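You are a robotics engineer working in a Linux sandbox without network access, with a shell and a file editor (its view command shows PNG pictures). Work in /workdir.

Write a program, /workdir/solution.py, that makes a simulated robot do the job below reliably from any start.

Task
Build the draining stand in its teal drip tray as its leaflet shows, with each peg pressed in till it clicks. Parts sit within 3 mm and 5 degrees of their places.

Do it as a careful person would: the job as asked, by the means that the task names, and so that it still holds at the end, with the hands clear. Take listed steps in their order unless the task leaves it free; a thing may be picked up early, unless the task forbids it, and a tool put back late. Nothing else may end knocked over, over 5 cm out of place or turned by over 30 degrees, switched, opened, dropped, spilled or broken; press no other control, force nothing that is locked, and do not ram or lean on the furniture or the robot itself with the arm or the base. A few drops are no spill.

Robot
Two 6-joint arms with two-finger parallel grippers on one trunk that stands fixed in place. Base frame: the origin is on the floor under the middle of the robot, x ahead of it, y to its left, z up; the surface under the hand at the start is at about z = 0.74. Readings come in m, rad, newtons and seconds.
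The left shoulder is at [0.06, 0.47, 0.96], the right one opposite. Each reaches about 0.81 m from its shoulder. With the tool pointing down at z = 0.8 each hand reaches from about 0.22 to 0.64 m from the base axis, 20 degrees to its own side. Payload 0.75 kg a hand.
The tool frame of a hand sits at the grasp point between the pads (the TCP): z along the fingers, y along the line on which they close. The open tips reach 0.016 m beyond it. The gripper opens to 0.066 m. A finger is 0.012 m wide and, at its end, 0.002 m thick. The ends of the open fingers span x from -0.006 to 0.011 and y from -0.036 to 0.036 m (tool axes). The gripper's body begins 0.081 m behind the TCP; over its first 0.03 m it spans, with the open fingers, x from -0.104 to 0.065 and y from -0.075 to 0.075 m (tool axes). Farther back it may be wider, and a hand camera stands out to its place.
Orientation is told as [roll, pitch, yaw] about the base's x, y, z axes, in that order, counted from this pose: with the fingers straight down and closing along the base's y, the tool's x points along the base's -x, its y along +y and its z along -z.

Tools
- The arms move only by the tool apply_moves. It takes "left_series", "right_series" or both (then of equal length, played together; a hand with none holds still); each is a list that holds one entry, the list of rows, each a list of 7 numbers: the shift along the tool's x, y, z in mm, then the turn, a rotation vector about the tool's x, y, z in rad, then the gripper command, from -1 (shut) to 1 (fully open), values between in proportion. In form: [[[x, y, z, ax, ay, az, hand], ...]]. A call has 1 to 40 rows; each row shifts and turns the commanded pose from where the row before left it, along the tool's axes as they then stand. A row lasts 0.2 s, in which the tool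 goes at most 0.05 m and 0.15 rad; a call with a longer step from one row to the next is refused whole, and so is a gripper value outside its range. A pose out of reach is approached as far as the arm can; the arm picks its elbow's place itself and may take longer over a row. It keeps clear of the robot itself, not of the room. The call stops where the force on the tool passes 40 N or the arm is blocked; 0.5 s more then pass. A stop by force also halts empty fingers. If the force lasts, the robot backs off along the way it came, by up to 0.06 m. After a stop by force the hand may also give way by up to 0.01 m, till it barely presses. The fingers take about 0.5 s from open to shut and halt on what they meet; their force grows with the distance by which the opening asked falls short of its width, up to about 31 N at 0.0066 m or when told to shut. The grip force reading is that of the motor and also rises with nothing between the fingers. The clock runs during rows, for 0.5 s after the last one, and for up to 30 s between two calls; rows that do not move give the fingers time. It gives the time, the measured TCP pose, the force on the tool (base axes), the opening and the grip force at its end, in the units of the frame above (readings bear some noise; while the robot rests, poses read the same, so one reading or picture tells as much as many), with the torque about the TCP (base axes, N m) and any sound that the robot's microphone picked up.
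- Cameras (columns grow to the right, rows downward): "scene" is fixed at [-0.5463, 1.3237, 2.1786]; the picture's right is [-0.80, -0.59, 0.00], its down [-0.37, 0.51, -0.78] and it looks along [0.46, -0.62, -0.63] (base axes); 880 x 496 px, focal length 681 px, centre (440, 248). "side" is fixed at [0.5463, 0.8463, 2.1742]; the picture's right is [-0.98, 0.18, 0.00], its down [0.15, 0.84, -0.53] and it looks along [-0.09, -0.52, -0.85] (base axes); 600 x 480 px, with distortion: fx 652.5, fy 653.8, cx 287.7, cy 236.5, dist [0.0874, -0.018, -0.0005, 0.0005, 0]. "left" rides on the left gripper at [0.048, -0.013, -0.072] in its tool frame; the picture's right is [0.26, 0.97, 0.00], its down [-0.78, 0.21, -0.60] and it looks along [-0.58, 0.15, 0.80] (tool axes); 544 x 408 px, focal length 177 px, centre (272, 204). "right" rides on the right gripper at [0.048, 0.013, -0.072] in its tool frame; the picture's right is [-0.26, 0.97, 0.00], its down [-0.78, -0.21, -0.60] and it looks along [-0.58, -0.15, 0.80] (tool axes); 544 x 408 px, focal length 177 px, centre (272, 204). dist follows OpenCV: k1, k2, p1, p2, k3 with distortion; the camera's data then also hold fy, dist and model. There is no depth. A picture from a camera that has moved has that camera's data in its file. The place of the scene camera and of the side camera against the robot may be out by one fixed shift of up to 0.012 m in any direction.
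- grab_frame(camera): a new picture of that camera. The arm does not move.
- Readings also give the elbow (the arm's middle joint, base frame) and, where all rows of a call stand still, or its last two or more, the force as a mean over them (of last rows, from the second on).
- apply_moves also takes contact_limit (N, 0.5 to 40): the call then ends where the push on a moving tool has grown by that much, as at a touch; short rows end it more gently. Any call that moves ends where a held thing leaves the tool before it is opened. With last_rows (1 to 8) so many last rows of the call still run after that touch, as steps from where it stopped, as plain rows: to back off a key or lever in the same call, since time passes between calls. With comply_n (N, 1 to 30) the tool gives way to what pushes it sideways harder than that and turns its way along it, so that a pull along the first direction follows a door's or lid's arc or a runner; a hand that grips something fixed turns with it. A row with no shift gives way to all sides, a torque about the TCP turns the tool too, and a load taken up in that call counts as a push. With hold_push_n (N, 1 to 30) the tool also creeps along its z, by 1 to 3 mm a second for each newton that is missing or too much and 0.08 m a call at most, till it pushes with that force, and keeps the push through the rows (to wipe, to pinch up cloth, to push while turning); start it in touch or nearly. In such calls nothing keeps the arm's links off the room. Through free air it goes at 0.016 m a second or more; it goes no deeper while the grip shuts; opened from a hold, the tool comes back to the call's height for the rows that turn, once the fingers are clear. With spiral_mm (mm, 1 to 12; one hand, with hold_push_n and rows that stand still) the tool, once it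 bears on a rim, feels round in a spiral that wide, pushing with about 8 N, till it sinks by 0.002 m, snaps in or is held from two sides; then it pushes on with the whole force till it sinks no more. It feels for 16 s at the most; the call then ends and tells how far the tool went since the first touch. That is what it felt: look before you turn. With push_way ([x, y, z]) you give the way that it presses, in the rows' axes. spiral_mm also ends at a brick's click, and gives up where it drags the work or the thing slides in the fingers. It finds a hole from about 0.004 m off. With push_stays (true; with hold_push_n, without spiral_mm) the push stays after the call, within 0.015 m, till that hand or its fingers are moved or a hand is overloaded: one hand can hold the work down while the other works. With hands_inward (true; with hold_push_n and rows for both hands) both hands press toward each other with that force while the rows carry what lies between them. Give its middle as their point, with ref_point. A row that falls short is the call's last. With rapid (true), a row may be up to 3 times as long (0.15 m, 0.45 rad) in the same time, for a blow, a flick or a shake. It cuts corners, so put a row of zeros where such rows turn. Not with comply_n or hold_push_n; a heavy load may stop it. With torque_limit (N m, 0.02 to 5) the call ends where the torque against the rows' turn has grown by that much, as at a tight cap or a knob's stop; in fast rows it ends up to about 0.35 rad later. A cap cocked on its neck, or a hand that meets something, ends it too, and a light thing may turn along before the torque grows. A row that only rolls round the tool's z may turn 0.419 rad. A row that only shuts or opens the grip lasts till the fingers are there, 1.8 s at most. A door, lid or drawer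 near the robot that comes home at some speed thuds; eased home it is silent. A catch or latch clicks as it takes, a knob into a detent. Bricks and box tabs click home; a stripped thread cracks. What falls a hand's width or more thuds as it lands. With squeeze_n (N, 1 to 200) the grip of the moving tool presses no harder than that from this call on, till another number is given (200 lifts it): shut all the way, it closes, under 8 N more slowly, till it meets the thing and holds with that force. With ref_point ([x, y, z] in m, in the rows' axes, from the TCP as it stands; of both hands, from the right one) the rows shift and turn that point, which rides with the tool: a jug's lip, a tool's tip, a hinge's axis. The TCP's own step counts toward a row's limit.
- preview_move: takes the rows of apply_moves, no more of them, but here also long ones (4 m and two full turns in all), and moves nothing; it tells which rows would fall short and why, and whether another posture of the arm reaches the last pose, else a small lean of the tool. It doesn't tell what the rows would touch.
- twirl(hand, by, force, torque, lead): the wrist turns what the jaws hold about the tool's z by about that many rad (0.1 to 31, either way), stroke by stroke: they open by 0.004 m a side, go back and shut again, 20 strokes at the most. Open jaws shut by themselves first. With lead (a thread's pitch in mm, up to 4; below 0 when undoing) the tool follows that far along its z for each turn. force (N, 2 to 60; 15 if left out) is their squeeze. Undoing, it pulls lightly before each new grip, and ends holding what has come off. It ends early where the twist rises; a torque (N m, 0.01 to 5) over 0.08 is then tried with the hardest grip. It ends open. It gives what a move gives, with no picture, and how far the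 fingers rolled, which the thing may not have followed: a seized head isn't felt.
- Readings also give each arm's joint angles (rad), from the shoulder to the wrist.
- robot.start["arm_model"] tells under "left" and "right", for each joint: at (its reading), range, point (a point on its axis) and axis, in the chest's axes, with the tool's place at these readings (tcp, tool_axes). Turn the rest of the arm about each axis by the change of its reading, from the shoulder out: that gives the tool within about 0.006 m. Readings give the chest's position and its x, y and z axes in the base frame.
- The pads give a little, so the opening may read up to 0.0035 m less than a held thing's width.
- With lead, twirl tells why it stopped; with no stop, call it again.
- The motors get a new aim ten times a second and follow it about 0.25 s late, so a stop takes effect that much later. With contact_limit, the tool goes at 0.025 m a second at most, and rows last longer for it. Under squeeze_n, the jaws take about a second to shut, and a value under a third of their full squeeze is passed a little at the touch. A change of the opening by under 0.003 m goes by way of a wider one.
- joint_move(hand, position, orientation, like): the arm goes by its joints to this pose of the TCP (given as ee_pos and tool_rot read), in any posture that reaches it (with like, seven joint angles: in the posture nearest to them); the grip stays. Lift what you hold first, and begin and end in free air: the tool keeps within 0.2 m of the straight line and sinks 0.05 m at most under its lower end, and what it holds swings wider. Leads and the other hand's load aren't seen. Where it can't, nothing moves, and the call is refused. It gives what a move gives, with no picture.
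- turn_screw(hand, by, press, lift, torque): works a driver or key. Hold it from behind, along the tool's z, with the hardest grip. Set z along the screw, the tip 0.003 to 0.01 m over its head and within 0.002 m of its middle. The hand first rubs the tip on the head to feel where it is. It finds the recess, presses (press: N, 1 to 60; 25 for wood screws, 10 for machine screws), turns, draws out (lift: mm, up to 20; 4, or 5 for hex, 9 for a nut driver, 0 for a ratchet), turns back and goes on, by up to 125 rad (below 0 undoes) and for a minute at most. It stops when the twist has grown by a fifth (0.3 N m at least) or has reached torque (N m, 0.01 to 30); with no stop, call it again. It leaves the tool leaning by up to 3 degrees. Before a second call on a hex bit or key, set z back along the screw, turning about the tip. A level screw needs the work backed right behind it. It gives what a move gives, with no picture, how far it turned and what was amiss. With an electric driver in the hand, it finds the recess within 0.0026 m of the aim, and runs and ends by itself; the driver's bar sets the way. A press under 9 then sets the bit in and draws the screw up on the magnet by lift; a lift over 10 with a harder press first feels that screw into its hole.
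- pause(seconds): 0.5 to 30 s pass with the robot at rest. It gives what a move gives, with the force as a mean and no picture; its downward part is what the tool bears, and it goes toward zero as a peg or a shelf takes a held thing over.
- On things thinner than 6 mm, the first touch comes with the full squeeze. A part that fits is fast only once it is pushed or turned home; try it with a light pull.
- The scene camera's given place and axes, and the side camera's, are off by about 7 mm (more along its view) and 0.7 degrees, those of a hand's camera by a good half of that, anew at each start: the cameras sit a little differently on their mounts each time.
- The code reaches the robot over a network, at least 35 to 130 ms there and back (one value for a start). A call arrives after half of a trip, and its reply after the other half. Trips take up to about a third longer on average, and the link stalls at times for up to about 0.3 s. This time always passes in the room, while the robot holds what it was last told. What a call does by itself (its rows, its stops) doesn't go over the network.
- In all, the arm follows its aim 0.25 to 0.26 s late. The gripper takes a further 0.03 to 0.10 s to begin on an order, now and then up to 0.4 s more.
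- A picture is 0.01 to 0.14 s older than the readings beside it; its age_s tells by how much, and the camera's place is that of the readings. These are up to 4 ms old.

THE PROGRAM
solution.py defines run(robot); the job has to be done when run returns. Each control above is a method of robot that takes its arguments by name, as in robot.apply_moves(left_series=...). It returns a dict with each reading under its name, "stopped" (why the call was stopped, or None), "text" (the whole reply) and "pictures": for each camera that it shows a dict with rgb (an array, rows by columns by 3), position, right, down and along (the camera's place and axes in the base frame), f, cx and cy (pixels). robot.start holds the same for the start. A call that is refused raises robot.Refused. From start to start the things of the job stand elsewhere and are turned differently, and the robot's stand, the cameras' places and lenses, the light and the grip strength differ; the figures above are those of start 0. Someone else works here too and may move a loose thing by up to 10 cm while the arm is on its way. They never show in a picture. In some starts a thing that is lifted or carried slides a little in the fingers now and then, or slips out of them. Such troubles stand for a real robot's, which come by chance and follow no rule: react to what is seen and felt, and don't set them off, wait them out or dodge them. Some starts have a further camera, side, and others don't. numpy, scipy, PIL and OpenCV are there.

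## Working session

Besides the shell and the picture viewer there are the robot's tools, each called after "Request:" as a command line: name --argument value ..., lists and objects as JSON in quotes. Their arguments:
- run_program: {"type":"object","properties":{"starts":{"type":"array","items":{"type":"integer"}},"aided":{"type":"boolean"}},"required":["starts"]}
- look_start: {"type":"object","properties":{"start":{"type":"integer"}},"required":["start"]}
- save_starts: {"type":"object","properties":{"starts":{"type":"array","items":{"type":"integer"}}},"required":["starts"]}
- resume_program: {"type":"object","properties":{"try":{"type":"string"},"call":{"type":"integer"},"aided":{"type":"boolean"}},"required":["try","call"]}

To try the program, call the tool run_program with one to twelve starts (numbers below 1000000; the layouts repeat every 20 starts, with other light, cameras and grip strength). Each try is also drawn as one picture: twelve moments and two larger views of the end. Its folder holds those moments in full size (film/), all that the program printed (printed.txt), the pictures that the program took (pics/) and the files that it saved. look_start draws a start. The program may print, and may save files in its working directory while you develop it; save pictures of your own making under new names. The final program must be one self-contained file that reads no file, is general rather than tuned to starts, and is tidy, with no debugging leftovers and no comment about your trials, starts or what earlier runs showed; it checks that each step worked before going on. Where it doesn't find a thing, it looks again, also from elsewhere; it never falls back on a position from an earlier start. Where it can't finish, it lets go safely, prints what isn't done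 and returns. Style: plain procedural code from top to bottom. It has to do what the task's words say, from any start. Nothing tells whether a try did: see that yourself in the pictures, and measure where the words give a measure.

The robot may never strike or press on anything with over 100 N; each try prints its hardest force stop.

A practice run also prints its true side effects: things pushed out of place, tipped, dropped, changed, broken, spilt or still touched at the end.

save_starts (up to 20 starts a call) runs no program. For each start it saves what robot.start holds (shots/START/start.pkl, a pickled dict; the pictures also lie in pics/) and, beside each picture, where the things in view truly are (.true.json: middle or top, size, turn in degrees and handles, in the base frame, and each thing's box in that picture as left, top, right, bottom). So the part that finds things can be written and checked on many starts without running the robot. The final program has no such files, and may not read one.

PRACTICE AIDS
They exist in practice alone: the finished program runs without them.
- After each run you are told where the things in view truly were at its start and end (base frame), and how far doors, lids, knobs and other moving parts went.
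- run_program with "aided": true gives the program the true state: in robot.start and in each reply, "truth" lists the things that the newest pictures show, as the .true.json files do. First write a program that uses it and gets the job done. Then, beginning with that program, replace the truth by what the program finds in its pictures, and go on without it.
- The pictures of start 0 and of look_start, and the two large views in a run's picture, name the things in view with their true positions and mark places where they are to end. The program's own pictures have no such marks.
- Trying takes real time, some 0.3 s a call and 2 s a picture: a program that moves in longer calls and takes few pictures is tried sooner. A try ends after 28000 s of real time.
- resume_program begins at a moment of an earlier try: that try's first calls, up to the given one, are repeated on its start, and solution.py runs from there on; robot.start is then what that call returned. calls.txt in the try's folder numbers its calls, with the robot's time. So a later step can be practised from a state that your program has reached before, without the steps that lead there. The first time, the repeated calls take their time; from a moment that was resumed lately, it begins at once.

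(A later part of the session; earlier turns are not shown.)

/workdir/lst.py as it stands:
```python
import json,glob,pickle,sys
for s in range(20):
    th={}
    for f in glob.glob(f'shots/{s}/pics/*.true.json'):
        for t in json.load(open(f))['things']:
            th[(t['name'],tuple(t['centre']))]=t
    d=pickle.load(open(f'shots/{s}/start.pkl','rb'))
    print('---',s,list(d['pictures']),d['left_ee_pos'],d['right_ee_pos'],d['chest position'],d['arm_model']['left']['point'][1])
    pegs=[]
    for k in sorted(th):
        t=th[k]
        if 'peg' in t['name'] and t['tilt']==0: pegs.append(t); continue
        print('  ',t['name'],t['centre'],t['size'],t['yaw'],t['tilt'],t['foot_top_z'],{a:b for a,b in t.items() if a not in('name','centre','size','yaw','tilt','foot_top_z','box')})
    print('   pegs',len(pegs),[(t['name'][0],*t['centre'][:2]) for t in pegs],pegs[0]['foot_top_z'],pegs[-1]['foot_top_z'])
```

View /workdir/v/scene_0.png

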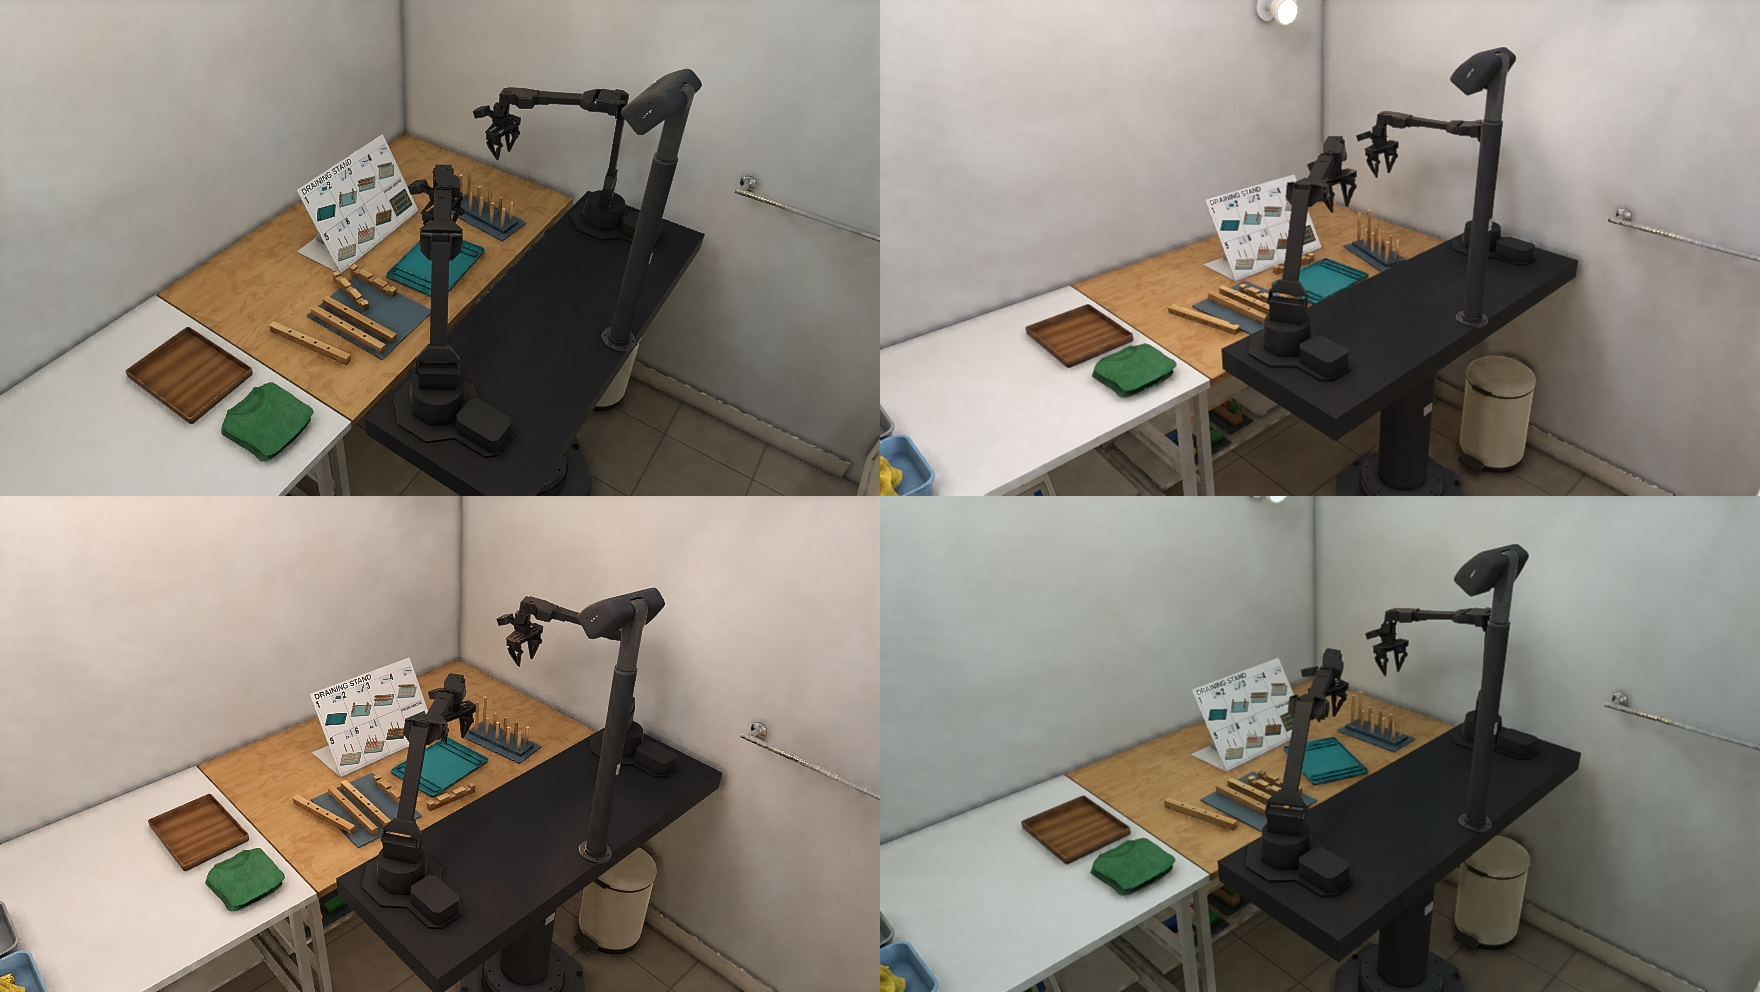

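```bash
cd /workdir; cat > base.py <<'E'
import numpy as np, cv2, pickle
from scipy.spatial.transform import Rotation as Rot
R0=np.diag([-1.,1.,-1.])
def rot_of(rpy): return Rot.from_euler('xyz',rpy).as_matrix()@R0
def rpy_of(R): return Rot.from_matrix(R@R0.T).as_euler('xyz')
def pose(r,h): return np.array(r[h+'_ee_pos']),rot_of(r[h+'_tool_rot'])
def rows_between(p,R,p1,R1,g,step=0.04,turn=0.13,n=None):
    rv=Rot.from_matrix(R.T@R1).as_rotvec()
    if n is None: n=max(1,int(np.ceil(max(np.linalg.norm(p1-p)/step,np.linalg.norm(rv)/turn))))
    rows=[]
    for i in range(n):
        Ri=R@Rot.from_rotvec(rv*i/n).as_matrix()
        rows.append([*(Ri.T@(p1-p)/n*1000),*(rv/n),g])
    return [[float(x) for x in r] for r in rows]
E
cat > exp1.py <<'E'
def run(robot):
    r=robot.start
    h='left'
    cp,cR=pose(r,h)
    def go(p,rpy,g=1.0,**k):
        nonlocal cp,cR,r
        p=np.array(p,float);R=rot_of(rpy)
        r=robot.apply_moves(left_series=[rows_between(cp,cR,p,R,g)],**k)
        cp,cR=p,R
        q,Q=pose(r,h)
        print('go',p,rpy,'err',np.round((q-p)*1000,1),np.round(np.degrees(Rot.from_matrix(Q@R.T).as_rotvec()),2),r['left_force'],r['stopped'],r['time_s'],list(r['pictures']))
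        return r
    go([0.45,0.0,1.0],[0,-0.3,0])
    print(r['text'])
    print({k:v for k,v in r.items() if k not in('pictures','text')})
    go([0.53,0.02,0.98],[0,-0.7,0])
    f=robot.grab_frame(camera='left'); print(f['text'], list(f))
    go([0.58,0.02,0.98],[0,-0.8,0]); robot.grab_frame(camera='left')
    go([0.58,0.10,0.96],[0,-0.8,0]); robot.grab_frame(camera='left')
    go([0.58,-0.06,0.96],[0,-0.8,0]); robot.grab_frame(camera='left')
    go([0.56,-0.06,0.90],[0,-0.8,0]); robot.grab_frame(camera='left')
    go([0.56,0.08,0.90],[0,-0.8,0]); robot.grab_frame(camera='left')
    go([0.46,0.0,0.88],[0,0,0]); robot.grab_frame(camera='left')
    go([0.46,0.06,0.82],[0,0,0]); robot.grab_frame(camera='left')
    go([0.50,0.2,0.88],[0,0,0]); robot.grab_frame(camera='left')
    go([0.50,0.3,0.88],[0,0,0]); robot.grab_frame(camera='left')
    r=robot.pause(seconds=1); print(r['text'])
    r=robot.apply_moves(left_series=[[[0,0,0,0,0,0,1]]]); print(r['text'])
    r=robot.apply_moves(left_series=[[[0,0,0,0,0,0,1]]]); print(r['left_ee_pos'])
    r=robot.apply_moves(left_series=[[[0,0,0,0,0,0,-1]]]); print(r['left_ee_pos'],r['left_grip_width'],r['left_grasp_force']);robot.grab_frame(camera='left')
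    print(robot.preview_move(left_series=[[[0,-500,0,0,0,0,1]]])['text'])
E
cat base.py exp1.py > solution.py
```

```text
(no output)
```

Request:
run_program --starts '[0]' --aided true

```text
start 0: the program ran to its end; ended at 19 s after 27 calls; force stops 0; side effects: none; picture: runs/002_start0/film.png
truly, at the start (base frame, m): drip tray middle [0.436, -0.051, 0.747], turned -86.0 degrees; cross bearer middle [0.56, 0.228, 0.762], turned -18.0 degrees; cross bearer middle [0.534, 0.152, 0.762], turned 177.0 degrees; plate rail middle [0.46, 0.355, 0.761], turned 0.0 degrees; plate rail middle [0.516, 0.453, 0.753], turned 7.0 degrees; cup rail middle [0.46, 0.305, 0.761], turned 0.0 degrees; short peg middle [0.358, -0.33, 0.793], turned -97.0 degrees; short peg middle [0.352, -0.375, 0.793], turned -97.0 degrees; short peg middle [0.405, -0.335, 0.793], turned -97.0 degrees; short peg middle [0.4, -0.381, 0.793], turned -97.0 degrees; short peg middle [0.453, -0.341, 0.793], turned -97.0 degrees; short peg middle [0.448, -0.386, 0.793], turned -97.0 degrees; short peg middle [0.501, -0.346, 0.793], turned -97.0 degrees; short peg middle [0.495, -0.392, 0.793], turned -97.0 degrees; long peg middle [0.548, -0.352, 0.818], turned -97.0 degrees; long peg middle [0.543, -0.398, 0.818], turned -97.0 degrees
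truly, at the end (base frame, m): drip tray middle [0.365, -0.037, 0.747], turned -88.0 degrees; cross bearer middle [0.56, 0.228, 0.762], turned -18.0 degrees; cross bearer middle [0.534, 0.152, 0.762], turned 177.0 degrees; plate rail middle [0.46, 0.355, 0.761], turned 0.0 degrees; plate rail middle [0.516, 0.453, 0.753], turned 7.0 degrees; cup rail middle [0.46, 0.305, 0.761], turned 0.0 degrees; short peg middle [0.358, -0.33, 0.793], turned -97.0 degrees; short peg middle [0.352, -0.375, 0.793], turned -97.0 degrees; short peg middle [0.405, -0.335, 0.793], turned -97.0 degrees; short peg middle [0.4, -0.381, 0.793], turned -97.0 degrees; short peg middle [0.453, -0.341, 0.793], turned -97.0 degrees; short peg middle [0.448, -0.386, 0.793], turned -97.0 degrees; short peg middle [0.501, -0.346, 0.793], turned -97.0 degrees; short peg middle [0.495, -0.392, 0.793], turned -97.0 degrees; long peg middle [0.548, -0.352, 0.818], turned -97.0 degrees; long peg middle [0.543, -0.398, 0.818], turned -97.0 degrees
7  0.28] [-3.0, 5.3, -0.4] None 6.5 []
go [ 0.56 -0.06  0.9 ] [0, -0.8, 0] err [-35.1  66.1 -30. ] [1.44 5.6  0.09] [9.5, -13.0, -1.7] None 7.5 []
go [0.56 0.08 0.9 ] [0, -0.8, 0] err [-34.9  63.4 -22. ] [0.51 5.16 0.19] [6.6, -6.0, -2.1] None 8.9 []
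go [0.46 0.   0.88] [0, 0, 0] err [-36.2  67.4  -3.8] [0.11 4.18 0.22] [-8.8, 9.0, -0.6] None 11.1 []
go [0.46 0.06 0.82] [0, 0, 0] err [-42.1  63.6 -14. ] [ 0.64  5.21 -0.14] [7.6, -6.8, -2.5] None 12.3 []
go [0.5  0.2  0.88] [0, 0, 0] err [-35.5  62.8 -13.8] [-0.41  5.21  0.19] [7.9, -4.3, -0.9] None 13.8 []
go [0.5  0.3  0.88] [0, 0, 0] err [-37.5  60.4 -14.6] [-0.69  5.5   0.15] [8.1, -2.7, -2.6] None 15.0 []
time_s: 16.6
left_ee_pos: [0.462, 0.3605, 0.8654]
left_tool_rot: [-0.012, 0.096, 0.0]
left_force: [7.6, -1.7, -1.5]
left_mean force: [7.73, -2.25, -1.58]
left_ft_torque: [-0.01, 0.09, 0.1]
left_grip_width: 0.0663
left_grasp_force: 0.1
left_joint angles: [0.25, 0.407, 0.0, 1.679, 0.038, 1.147, 0.23]
left_elbow: [0.2286, 0.4283, 1.2095]
right_ee_pos: [0.411, -0.384, 1.0156]
right_tool_rot: [-0.005, 0.019, 0.0]
right_force: [-0.9, -0.6, -1.2]
right_mean force: [-0.86, -0.17, -0.11]
right_ft_torque: [0.03, -0.04, -0.02]
right_grip_width: 0.0658
right_grasp_force: 0.1
right_joint angles: [0.241, 0.03, 0.0, 1.684, 0.0, 1.449, 0.239]
right_elbow: [0.1267, -0.4518, 1.2573]
chest position: [0.0, -0.0, 0.9599]
chest axes: [[1.0, 0.0, 0.0], [0.0, 1.0, 0.0], [0.0, 0.0, 1.0]]
time_s: 17.4
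left_ee_pos: [0.462, 0.3606, 0.8654]
left_tool_rot: [-0.012, 0.096, 0.0]
left_force: [6.1, -2.6, -1.3]
left_mean force: [7.54, -1.98, -1.8]
left_ft_torque: [-0.01, 0.09, 0.1]
left_grip_width: 0.0663
left_grasp_force: 0.1
left_joint angles: [0.25, 0.407, 0.0, 1.679, 0.038, 1.147, 0.23]
left_elbow: [0.2286, 0.4283, 1.2095]
right_ee_pos: [0.411, -0.384, 1.0156]
right_tool_rot: [-0.005, 0.019, 0.0]
right_force: [-0.3, -0.4, -0.1]
right_mean force: [-0.93, -0.16, -0.4]
right_ft_torque: [0.03, -0.05, 0.02]
right_grip_width: 0.0658
right_grasp_force: 0.0
right_joint angles: [0.241, 0.03, 0.0, 1.684, 0.0, 1.449, 0.239]
right_elbow: [0.1267, -0.4518, 1.2573]
left joints allow a turn about the tool's z of: [3.142, -2.793]
chest position: [0.0, -0.0, 0.9599]
chest axes: [[1.0, 0.0, 0.0], [0.0, 1.0, 0.0], [0.0, 0.0, 1.0]]
[0.462, 0.3605, 0.8654]
[0.4623, 0.3607, 0.8653] 0.0 24.2
left hand would fall short: row 1 (row 1: joint 2 at its end (1 is at the shoulder); short by 0.185 m and 0.0 rad; no clear posture reaches the last pose from here)
```

```bash
cd /workdir; ls runs/002_start0 runs/002_start0/pics; head -c 2500 runs/002_start0/printed.txt; grep ^go runs/002_start0/printed.txt; cat runs/002_start0/calls.txt | cut -c1-200
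```

```text
runs/002_start0:
calls.txt
film
film.png
pics
printed.txt
solution.py

runs/002_start0/pics:
000_left.json
000_left.png
000_right.json
000_right.png
000_scene.json
000_scene.png
000_side.json
000_side.png
003_left.json
003_left.png
005_left.json
005_left.png
008_left.json
008_left.png
010_left.json
010_left.png
012_left.json
012_left.png
014_left.json
014_left.png
017_left.json
017_left.png
019_left.json
019_left.png
021_left.json
021_left.png
023_left.json
023_left.png
029_left.json
029_left.png
go [0.45 0.   1.  ] [0, -0.3, 0] err [-26.   10.9  -9.7] [ 0.68  4.81 -0.11] [1.0, -2.6, -0.1] None 1.5 []
time_s: 1.5
left_ee_pos: [0.424, 0.0109, 0.9903]
left_tool_rot: [0.012, -0.216, -0.005]
left_force: [1.0, -2.6, -0.1]
left_ft_torque: [0.05, 0.08, 0.0]
left_grip_width: 0.0663
left_grasp_force: 0.1
left_joint angles: [0.963, 0.977, 0.0, 0.23, -0.188, 1.815, 0.901]
left_elbow: [0.2208, 0.2374, 1.0764]
left hand out of reach, approached as far as the arm can: row 3 (row 3: the arm is stretched; short by 0.029 m and 0.07 rad)
right_ee_pos: [0.4106, -0.384, 1.0153]
right_tool_rot: [-0.005, 0.021, 0.0]
right_force: [-0.9, -0.1, -0.6]
right_ft_torque: [0.03, -0.11, 0.0]
right_grip_width: 0.0658
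right_grasp_force: 0.1
right_joint angles: [0.241, 0.03, 0.0, 1.686, 0.0, 1.449, 0.239]
right_elbow: [0.1268, -0.4557, 1.2611]
left joints allow a turn about the tool's z of: [3.84, -2.094]
chest position: [0.0, -0.0, 0.9599]
chest axes: [[1.0, 0.0, 0.0], [0.0, 1.0, 0.0], [0.0, 0.0, 1.0]]
{'stopped': None, 'time_s': 1.5, 'left_ee_pos': [0.424, 0.0109, 0.9903], 'left_tool_rot': [0.012, -0.216, -0.005], 'left_force': [1.0, -2.6, -0.1], 'left_ft_torque': [0.05, 0.08, 0.0], 'left_grip_width': 0.0663, 'left_grasp_force': 0.1, 'left_joint angles': [0.963, 0.977, 0.0, 0.23, -0.188, 1.815, 0.901], 'left_elbow': [0.2208, 0.2374, 1.0764], 'left hand out of reach, approached as far as the arm can': 'row 3 (row 3: the arm is stretched; short by 0.029 m and 0.07 rad)', 'right_ee_pos': [0.4106, -0.384, 1.0153], 'right_tool_rot': [-0.005, 0.021, 0.0], 'right_force': [-0.9, -0.1, -0.6], 'right_ft_torque': [0.03, -0.11, 0.0], 'right_grip_width': 0.0658, 'right_grasp_force': 0.1, 'right_joint angles': [0.241, 0.03, 0.0, 1.686, 0.0, 1.449, 0.239], 'right_elbow': [0.1268, -0.4557, 1.2611], "left joints allow a turn about the tool's z of": [3.84, -2.094], 'chest position': [0.0, -0.0, 0.9599], 'chest axes': [[1.0, 0.0, 0.0], [0.0, 1.0, 0.0], [0.0, 0.0, 1.0]], 'truth': [{'name': 'drip tray', 'centre': [0.436, -0.051, 0.747], 'size': [0.29, 0.21, 0.014], 'yaw': -86.0, 'tilt': 0, 'foot_top_z': [0.74, 0.754]}, {'name': 'cross bearer', 'centre': [0.56, 0.228, 0.762], 'size': [0.18, 0.02, 0.028], 'yaw': -18.0, 'tilt': 0, 'foot_top_z': [0.748, 0.776]}, {'name': 'cross bearer', 'centre': [0.534, 0.152, 0.762], 'size': [0.18, 0.02, 0.028], 'yaw': 177.0, 'tilt': 0, 'foot_top_z': [0.748, 0.776]}, {'name': 'plate rail', 'centre': [0.46, 0.355, 0.761], 'size': [0.266, 0.02, 0.026], 'yaw': 0.0, 'tilt'go [0.45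 0.   1.  ] [0, -0.3, 0] err [-26.   10.9  -9.7] [ 0.68  4.81 -0.11] [1.0, -2.6, -0.1] None 1.5 []
go [0.53 0.02 0.98] [0, -0.7, 0] err [-28.3  10.  -23.3] [ 1.19  5.49 -0.22] [9.0, -12.5, 0.3] None 2.8 []
go [0.58 0.02 0.98] [0, -0.8, 0] err [-29.1  13.8 -14.8] [0.07 5.16 0.36] [-9.4, 12.0, -1.4] None 3.9 []
go [0.58 0.1  0.96] [0, -0.8, 0] err [-29.   11.3 -26.2] [0.69 5.44 0.11] [8.2, -8.6, -0.9] None 5.1 []
go [ 0.58 -0.06  0.96] [0, -0.8, 0] err [-27.7  64.1 -18.4] [0.29 4.7  0.28] [-3.0, 5.3, -0.4] None 6.5 []
go [ 0.56 -0.06  0.9 ] [0, -0.8, 0] err [-35.1  66.1 -30. ] [1.44 5.6  0.09] [9.5, -13.0, -1.7] None 7.5 []
go [0.56 0.08 0.9 ] [0, -0.8, 0] err [-34.9  63.4 -22. ] [0.51 5.16 0.19] [6.6, -6.0, -2.1] None 8.9 []
go [0.46 0.   0.88] [0, 0, 0] err [-36.2  67.4  -3.8] [0.11 4.18 0.22] [-8.8, 9.0, -0.6] None 11.1 []
go [0.46 0.06 0.82] [0, 0, 0] err [-42.1  63.6 -14. ] [ 0.64  5.21 -0.14] [7.6, -6.8, -2.5] None 12.3 []
go [0.5  0.2  0.88] [0, 0, 0] err [-35.5  62.8 -13.8] [-0.41  5.21  0.19] [7.9, -4.3, -0.9] None 13.8 []
go [0.5  0.3  0.88] [0, 0, 0] err [-37.5  60.4 -14.6] [-0.69  5.5   0.15] [8.1, -2.7, -2.6] None 15.0 []
1 1.5 s apply_moves
2 2.8 s apply_moves
3 2.9 s grab_frame
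4 3.9 s apply_moves
5 3.9 s grab_frame
6 5.1 s apply_moves
7 5.2 s grab_frame
8 6.5 s apply_moves
9 6.5 s grab_frame
10 7.5 s apply_moves
11 7.5 s grab_frame
12 8.9 s apply_moves
13 9.0 s grab_frame
14 11.1 s apply_moves
15 11.1 s grab_frame
16 12.3 s apply_moves
17 12.4 s grab_frame
18 13.8 s apply_moves
19 13.8 s grab_frame
20 15.0 s apply_moves
21 15.0 s grab_frame
22 16.6 s pause
23 17.4 s apply_moves
24 18.1 s apply_moves
25 19.3 s apply_moves
26 19.4 s grab_frame
27 19.4 s preview_move
```

View /workdir/runs/002_start0/film.png

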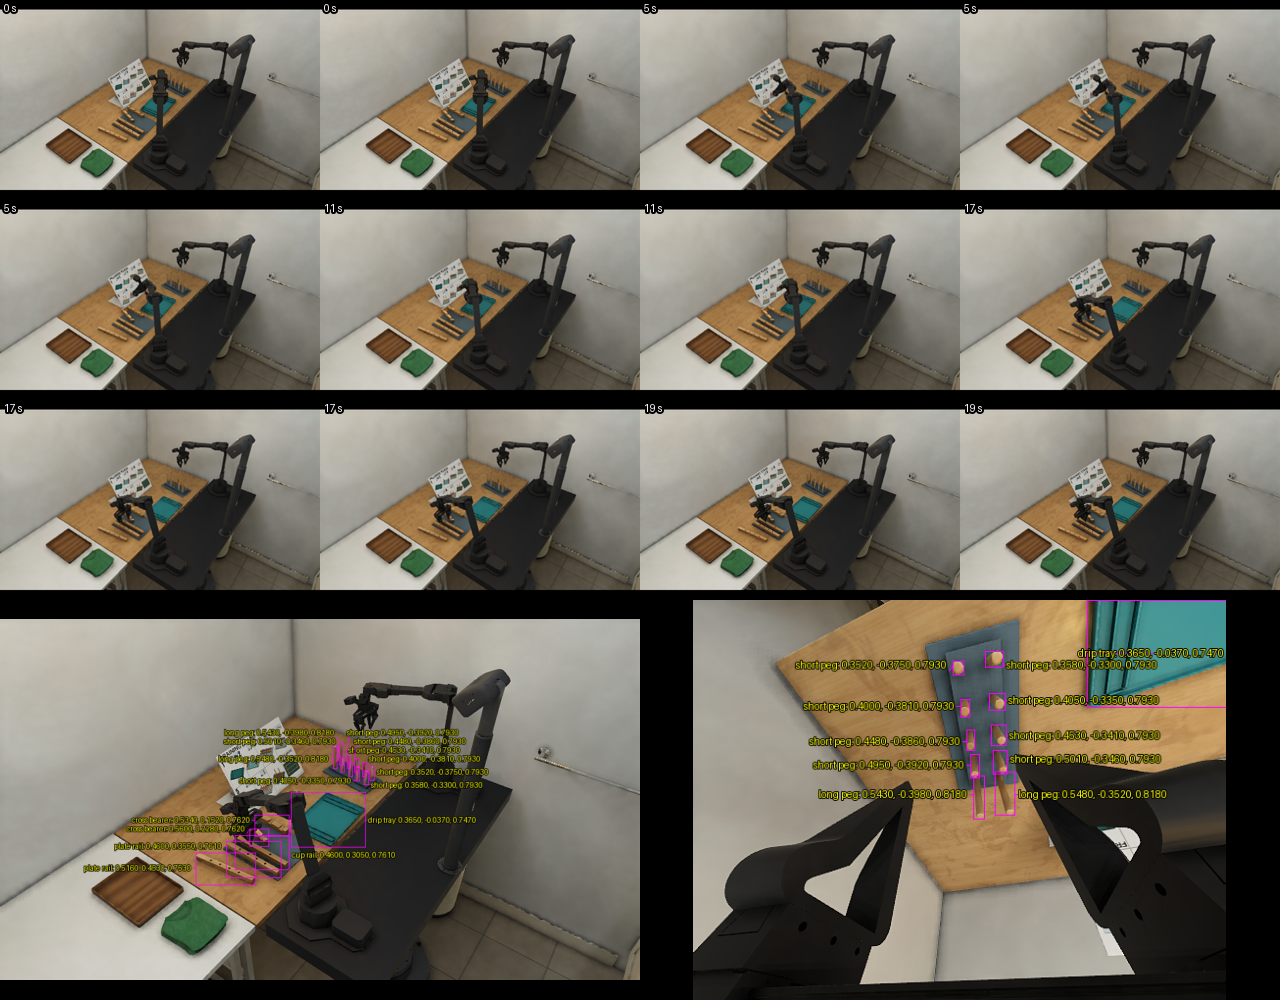

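```bash
cd /workdir; cat > mont.py <<'E'
import sys,cv2,numpy as np
# usage: mont.py out cols scale rot files...
out,cols,sc,rot=sys.argv[1],int(sys.argv[2]),float(sys.argv[3]),int(sys.argv[4])
ims=[]
for f in sys.argv[5:]:
    crop=None
    if ':' in f: f,c=f.split(':');crop=[int(x) for x in c.split(',')]
    im=cv2.imread(f)
    if crop: im=im[crop[1]:crop[3],crop[0]:crop[2]]
    if rot: im=im[::-1,::-1]
    im=cv2.resize(im,None,fx=sc,fy=sc,interpolation=cv2.INTER_CUBIC if sc>1 else cv2.INTER_AREA)
    cv2.putText(im,f.split('/')[-1][:-4],(3,14),0,0.45,(0,255,255),1)
    ims.append(im)
h=max(i.shape[0] for i in ims);w=max(i.shape[1] for i in ims)
rows=(len(ims)+cols-1)//cols
M=np.zeros((rows*h,cols*w,3),np.uint8)
for k,i in enumerate(ims): M[(k//cols)*h:(k//cols)*h+i.shape[0],(k%cols)*w:(k%cols)*w+i.shape[1]]=i
cv2.imwrite(out,M)
E
P=runs/002_start0/pics; python3 mont.py v/a.png 3 1 1 $P/0{03,05,08,10,12,14,17,19,21}_left.png
```

```text
(no output)
```

View /workdir/v/a.png

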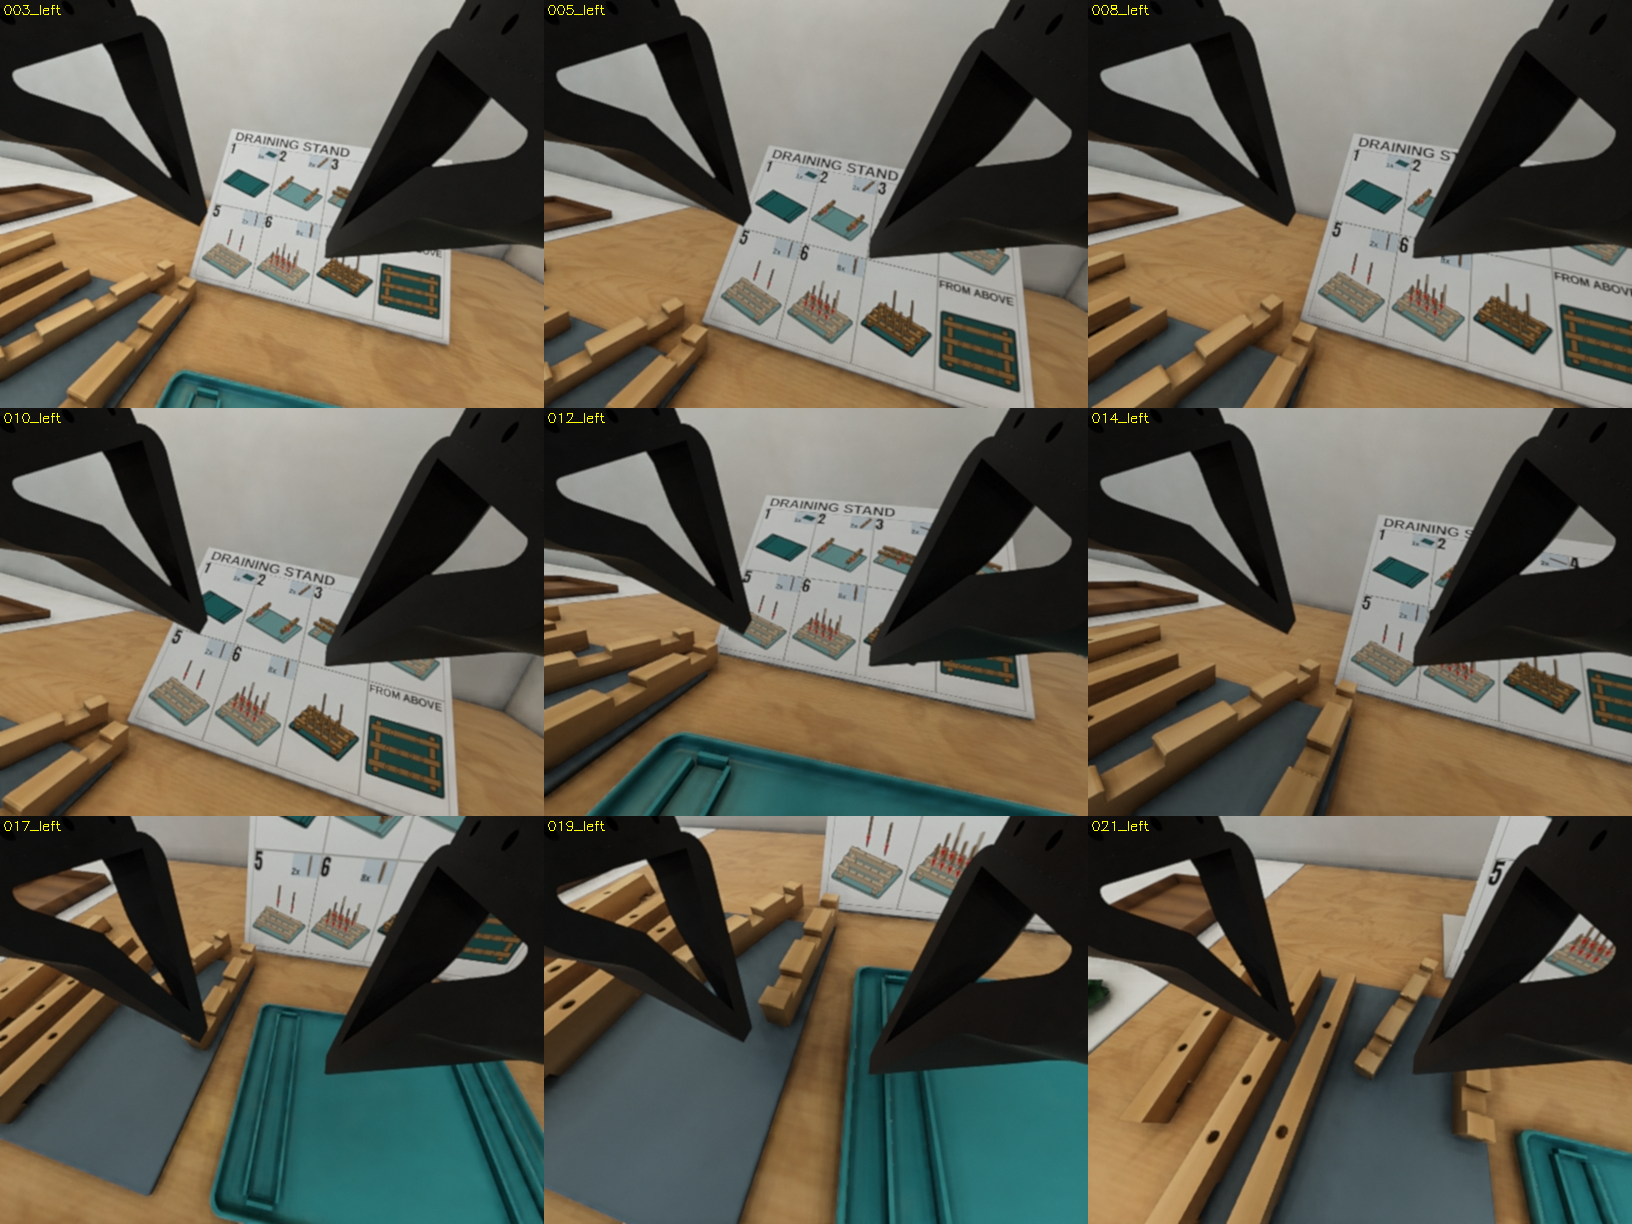

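```bash
cd /workdir; P=runs/002_start0/pics; python3 mont.py v/a.png 1 4 1 $P/010_left.png:80,0,430,280
```

```text
(no output)
```

View /workdir/v/a.png

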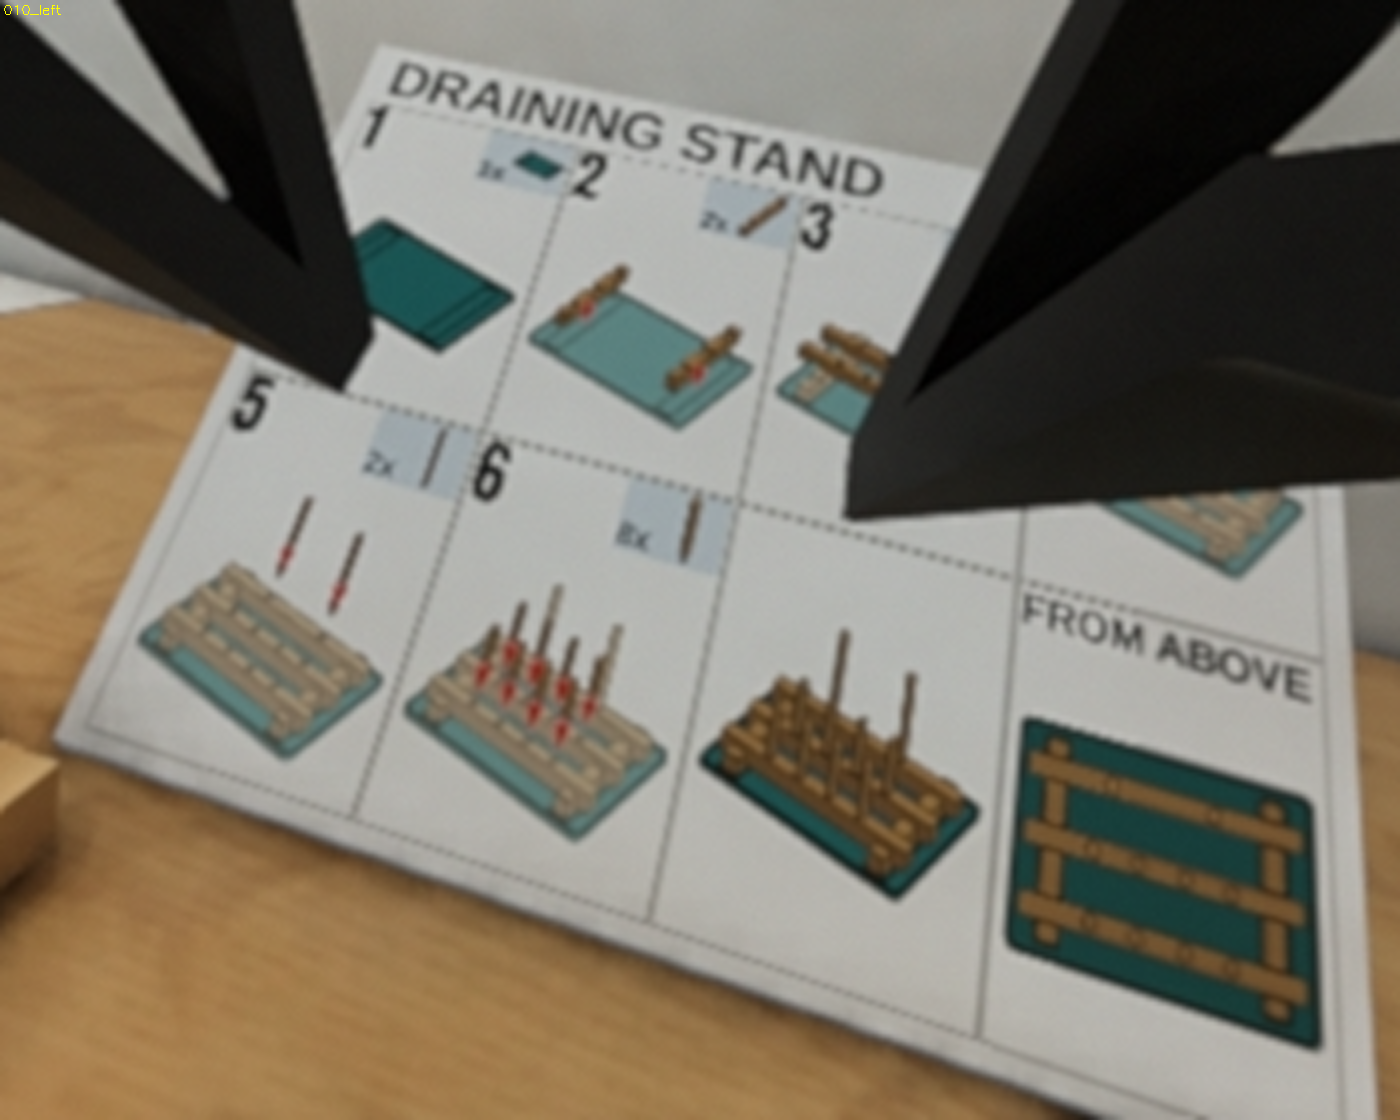

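```bash
cd /workdir
cat >> base.py <<'E'

class Kin:
    def __init__(s,m,chest):
        idx=[i for i in range(7) if np.linalg.norm(m['axis'][i])>0.5]
        s.idx=idx
        s.at=np.array(m['at'])[idx]; s.rng=np.array(m['range'])[idx]
        s.pt=np.array(m['point'])[idx]+chest; a=np.array(m['axis'])[idx]; s.ax=a/np.linalg.norm(a,axis=1)[:,None]
        s.tcp=np.array(m['tcp'])+chest; s.R=Rot.from_matrix(np.array(m['tool_axes']).T).as_matrix()
    def fk(s,q,jac=False):
        R=np.eye(3);t=np.zeros(3);A=[];P=[]
        for i in range(6):
            A.append(R@s.ax[i]);P.append(R@s.pt[i]+t)
            Ri=cv2.Rodrigues(s.ax[i]*(q[i]-s.at[i]))[0]
            t=t+R@(s.pt[i]-Ri@s.pt[i]);R=R@Ri
        p=R@s.tcp+t
        if jac:
            A=np.array(A);P=np.array(P)
            return p,R@s.R,np.vstack([np.cross(A,p-P).T,A.T])
        return p,R@s.R
    def ik(s,p,R,q):
        q=np.array(q,float)
        for _ in range(60):
            p0,Q,J=s.fk(q,True)
            e=np.r_[p-p0,cv2.Rodrigues(R@Q.T)[0].ravel()]
            if np.abs(e).max()<1e-7: break
            d=np.linalg.solve(J.T@J+1e-6*np.eye(6),J.T@e)
            q=q+d*min(1,0.3/np.abs(d).max())
        return q
class Rec:
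    def __init__(s,robot):
        s.r=robot;s.log=[('start',{},robot.start)];s.start=robot.start;s.Refused=robot.Refused;s.tag=None
    def __getattr__(s,n):
        f=getattr(s.r,n)
        def g(**k):
            o=f(**k);s.log.append((n,dict(k,tag=s.tag),o));return o
        return g
    def save(s): pickle.dump(s.log,open('log.pkl','wb'))
E
cat > exp2.py <<'E'
def run(robot):
    robot=Rec(robot)
    try: main(robot)
    finally: robot.save()
def main(robot):
    r=robot.start
    for h,sy in (('left',1),('right',-1)):
        K=Kin(r['arm_model'][h] if 'arm_model' in r else robot.start['arm_model'][h],np.array(r['chest position']))
        cp=np.array([0.45,0.2*sy,0.95]);cR=rot_of([0,-0.2,-0.5*sy])
        r=robot.joint_move(hand=h,position=cp.tolist(),orientation=rpy_of(cR).tolist())
        print(r['text'][:600])
        q0=K.ik(cp,cR,np.array(r[h+'_joint angles'])[K.idx])
        def goq(q,**k):
            nonlocal cp,cR
            p,R=K.fk(q)
            rows=rows_between(cp,cR,p,R,1.0)+[[0,0,0,0,0,0,1.0]]*3
            robot.tag=(h,q.copy())
            r=robot.apply_moves(**{h+'_series':[rows]})
            cp,cR=p,R
            qm=K.ik(*pose(r,h),q)
            print(h,np.round((q-q0)*1000,1),np.round((qm-q0)*1000,1),r.get(h+'_mean force'),r[h+'_ft_torque'])
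        for j in range(6):
            st=[0.004,0.004,0.004,0.008,0.008,0.008][j]
            for k in [1,2,3,4,5,6,8,7,6,5,4,3,2,1,0,-2,-8,0]:
                q=q0.copy();q[j]+=k*st;goq(q)
        r=robot.start
E
cat base.py exp2.py > solution.py
```

```text
(no output)
```

Request:
run_program --starts '[3]'

```text
start 3: the program ran to its end; ended at 299 s after 218 calls; force stops 0; side effects: none; picture: runs/003_start3/film.png
truly, at the start (base frame, m): drip tray middle [0.459, -0.1, 0.747], turned -23.0 degrees; cross bearer middle [0.433, 0.188, 0.762], turned 3.0 degrees; cross bearer middle [0.436, 0.138, 0.762], turned 3.0 degrees; plate rail middle [0.491, 0.423, 0.753], turned -166.0 degrees; plate rail middle [0.43, 0.238, 0.761], turned 3.0 degrees; cup rail middle [0.427, 0.288, 0.761], turned 3.0 degrees; short peg middle [0.36, -0.366, 0.793], turned -88.0 degrees; short peg middle [0.362, -0.412, 0.793], turned -88.0 degrees; short peg middle [0.408, -0.364, 0.793], turned -88.0 degrees; short peg middle [0.41, -0.41, 0.793], turned -88.0 degrees; short peg middle [0.456, -0.362, 0.793], turned -88.0 degrees; short peg middle [0.458, -0.408, 0.793], turned -88.0 degrees; short peg middle [0.504, -0.36, 0.793], turned -88.0 degrees; short peg middle [0.506, -0.406, 0.793], turned -88.0 degrees; long peg middle [0.552, -0.358, 0.818], turned -88.0 degrees; long peg middle [0.554, -0.404, 0.818], turned -88.0 degrees
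truly, at the end (base frame, m): drip tray middle [0.459, -0.1, 0.747], turned -23.0 degrees; cross bearer middle [0.433, 0.188, 0.762], turned 3.0 degrees; cross bearer middle [0.436, 0.138, 0.762], turned 3.0 degrees; plate rail middle [0.491, 0.423, 0.753], turned -166.0 degrees; plate rail middle [0.43, 0.238, 0.761], turned 3.0 degrees; cup rail middle [0.427, 0.288, 0.761], turned 3.0 degrees; short peg middle [0.36, -0.366, 0.793], turned -88.0 degrees; short peg middle [0.362, -0.412, 0.793], turned -88.0 degrees; short peg middle [0.408, -0.364, 0.793], turned -88.0 degrees; short peg middle [0.41, -0.41, 0.793], turned -88.0 degrees; short peg middle [0.456, -0.362, 0.793], turned -88.0 degrees; short peg middle [0.458, -0.408, 0.793], turned -88.0 degrees; short peg middle [0.504, -0.36, 0.793], turned -88.0 degrees; short peg middle [0.506, -0.406, 0.793], turned -88.0 degrees; long peg middle [0.552, -0.358, 0.818], turned -88.0 degrees; long peg middle [0.554, -0.404, 0.818], turned -88.0 degrees
  0. 16.  0.] [-0.3 14.2  9.4  1.8 16.5  0.4] [0.95, 0.91, 0.6] [-0.09, 0.02, -0.02]
right [0. 0. 0. 0. 8. 0.] [-0.5 13.1 11.1  0.4  2.9 -1.1] [-0.85, -0.65, 0.17] [-0.01, 0.11, 0.0]
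right [0. 0. 0. 0. 0. 0.] [-0.5 13.1 11.1  0.4  2.9 -1.1] [-1.94, -1.62, -0.52] [0.09, -0.03, -0.02]
right [  0.   0.   0.   0. -16.   0.] [ -0.   14.2   9.4  -3.2 -13.3   1. ] [-0.94, -1.18, -0.08] [-0.06, 0.1, -0.02]
right [  0.   0.   0.   0. -64.   0.] [ -0.3  14.1   9.7  -1.9 -60.8   0.1] [-0.49, -0.07, 0.27] [-0.07, 0.08, 0.0]
right [0. 0. 0. 0. 0. 0.] [-0.  13.2 10.8  0.8  1.   1.1] [-0.86, -0.14, 0.02] [0.01, -0.06, -0.06]
right [0. 0. 0. 0. 0. 8.] [-0.7 13.2 10.8  3.1  0.8 -0.7] [-1.38, -0.93, -0.18] [-0.09, -0.03, 0.1]
right [ 0.  0.  0.  0.  0. 16.] [-0.9 13.2 10.8  3.4  0.7  8.9] [1.02, 0.68, 0.56] [-0.11, 0.05, 0.08]
right [ 0.  0.  0.  0.  0. 24.] [-0.9 13.2 10.8  3.4  0.7  8.9] [1.33, 0.55, 0.69] [-0.07, 0.06, 0.1]
right [ 0.  0.  0.  0.  0. 32.] [-0.8 13.2 10.8  3.3  0.7 20.8] [-1.55, -1.13, -0.2] [-0.02, -0.06, 0.05]
right [ 0.  0.  0.  0.  0. 40.] [-0.5 13.5 10.4  2.3  1.  32.4] [-1.64, -1.29, -0.34] [-0.03, -0.04, 0.1]
right [ 0.  0.  0.  0.  0. 48.] [-0.7 14.2  8.8  2.4  2.7 44. ] [-1.53, -1.17, -0.75] [-0.02, -0.04, 0.11]
right [ 0.  0.  0.  0.  0. 64.] [-0.7 14.2  8.9  2.5  2.6 54.7] [-1.67, -1.19, -0.26] [0.01, -0.07, 0.05]
right [ 0.  0.  0.  0.  0. 56.] [-0.9 13.9  9.3 -2.1  0.1 54.8] [-0.78, -0.77, 0.08] [-0.03, 0.12, 0.01]
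right [ 0.  0.  0.  0.  0. 48.] [-0.4 13.9  9.5  3.2  0.1 48.8] [-0.9, -0.49, 0.1] [-0.02, 0.01, -0.09]
right [ 0.  0.  0.  0.  0. 40.] [-1.1 13.5  9.9  0.9 -3.6 46.3] [2.01, 1.29, 0.93] [0.01, 0.15, -0.09]
right [ 0.  0.  0.  0.  0. 32.] [-0.9 14.6  8.9  0.1  0.7 37.9] [-1.91, -1.46, -0.36] [0.11, -0.04, -0.1]
right [ 0.  0.  0.  0.  0. 24.] [-0.4 14.7  8.3 -0.9  1.3 38. ] [-2.29, -1.25, -0.24] [0.09, -0.01, -0.11]
right [ 0.  0.  0.  0.  0. 16.] [-0.1 14.3  9.2 -1.8 -1.1 29.8] [0.12, -0.02, 0.28] [0.0, 0.08, -0.1]
right [0. 0. 0. 0. 0. 8.] [ 0.1 15.2  7.9 -3.3  4.5 19.8] [-2.67, -1.99, -0.75] [0.11, -0.03, -0.08]
right [0. 0. 0. 0. 0. 0.] [-0.4 14.7  8.6  2.8  3.5  2.7] [-1.18, -0.13, 0.12] [-0.05, 0.03, -0.03]
right [  0.   0.   0.   0.   0. -16.] [ 0.2 15.4  7.6  0.5  4.1 -7.4] [-0.51, -0.2, 0.54] [-0.03, 0.1, -0.11]
right [  0.   0.   0.   0.   0. -64.] [ -0.1  14.8   8.6  -1.9   0.5 -52.9] [1.06, 0.61, 1.02] [0.0, 0.13, -0.11]
right [0. 0. 0. 0. 0. 0.] [-1.  14.6  8.9  1.4  0.5 -9. ] [-0.14, -0.32, 0.07] [-0.01, -0.12, 0.14]
```

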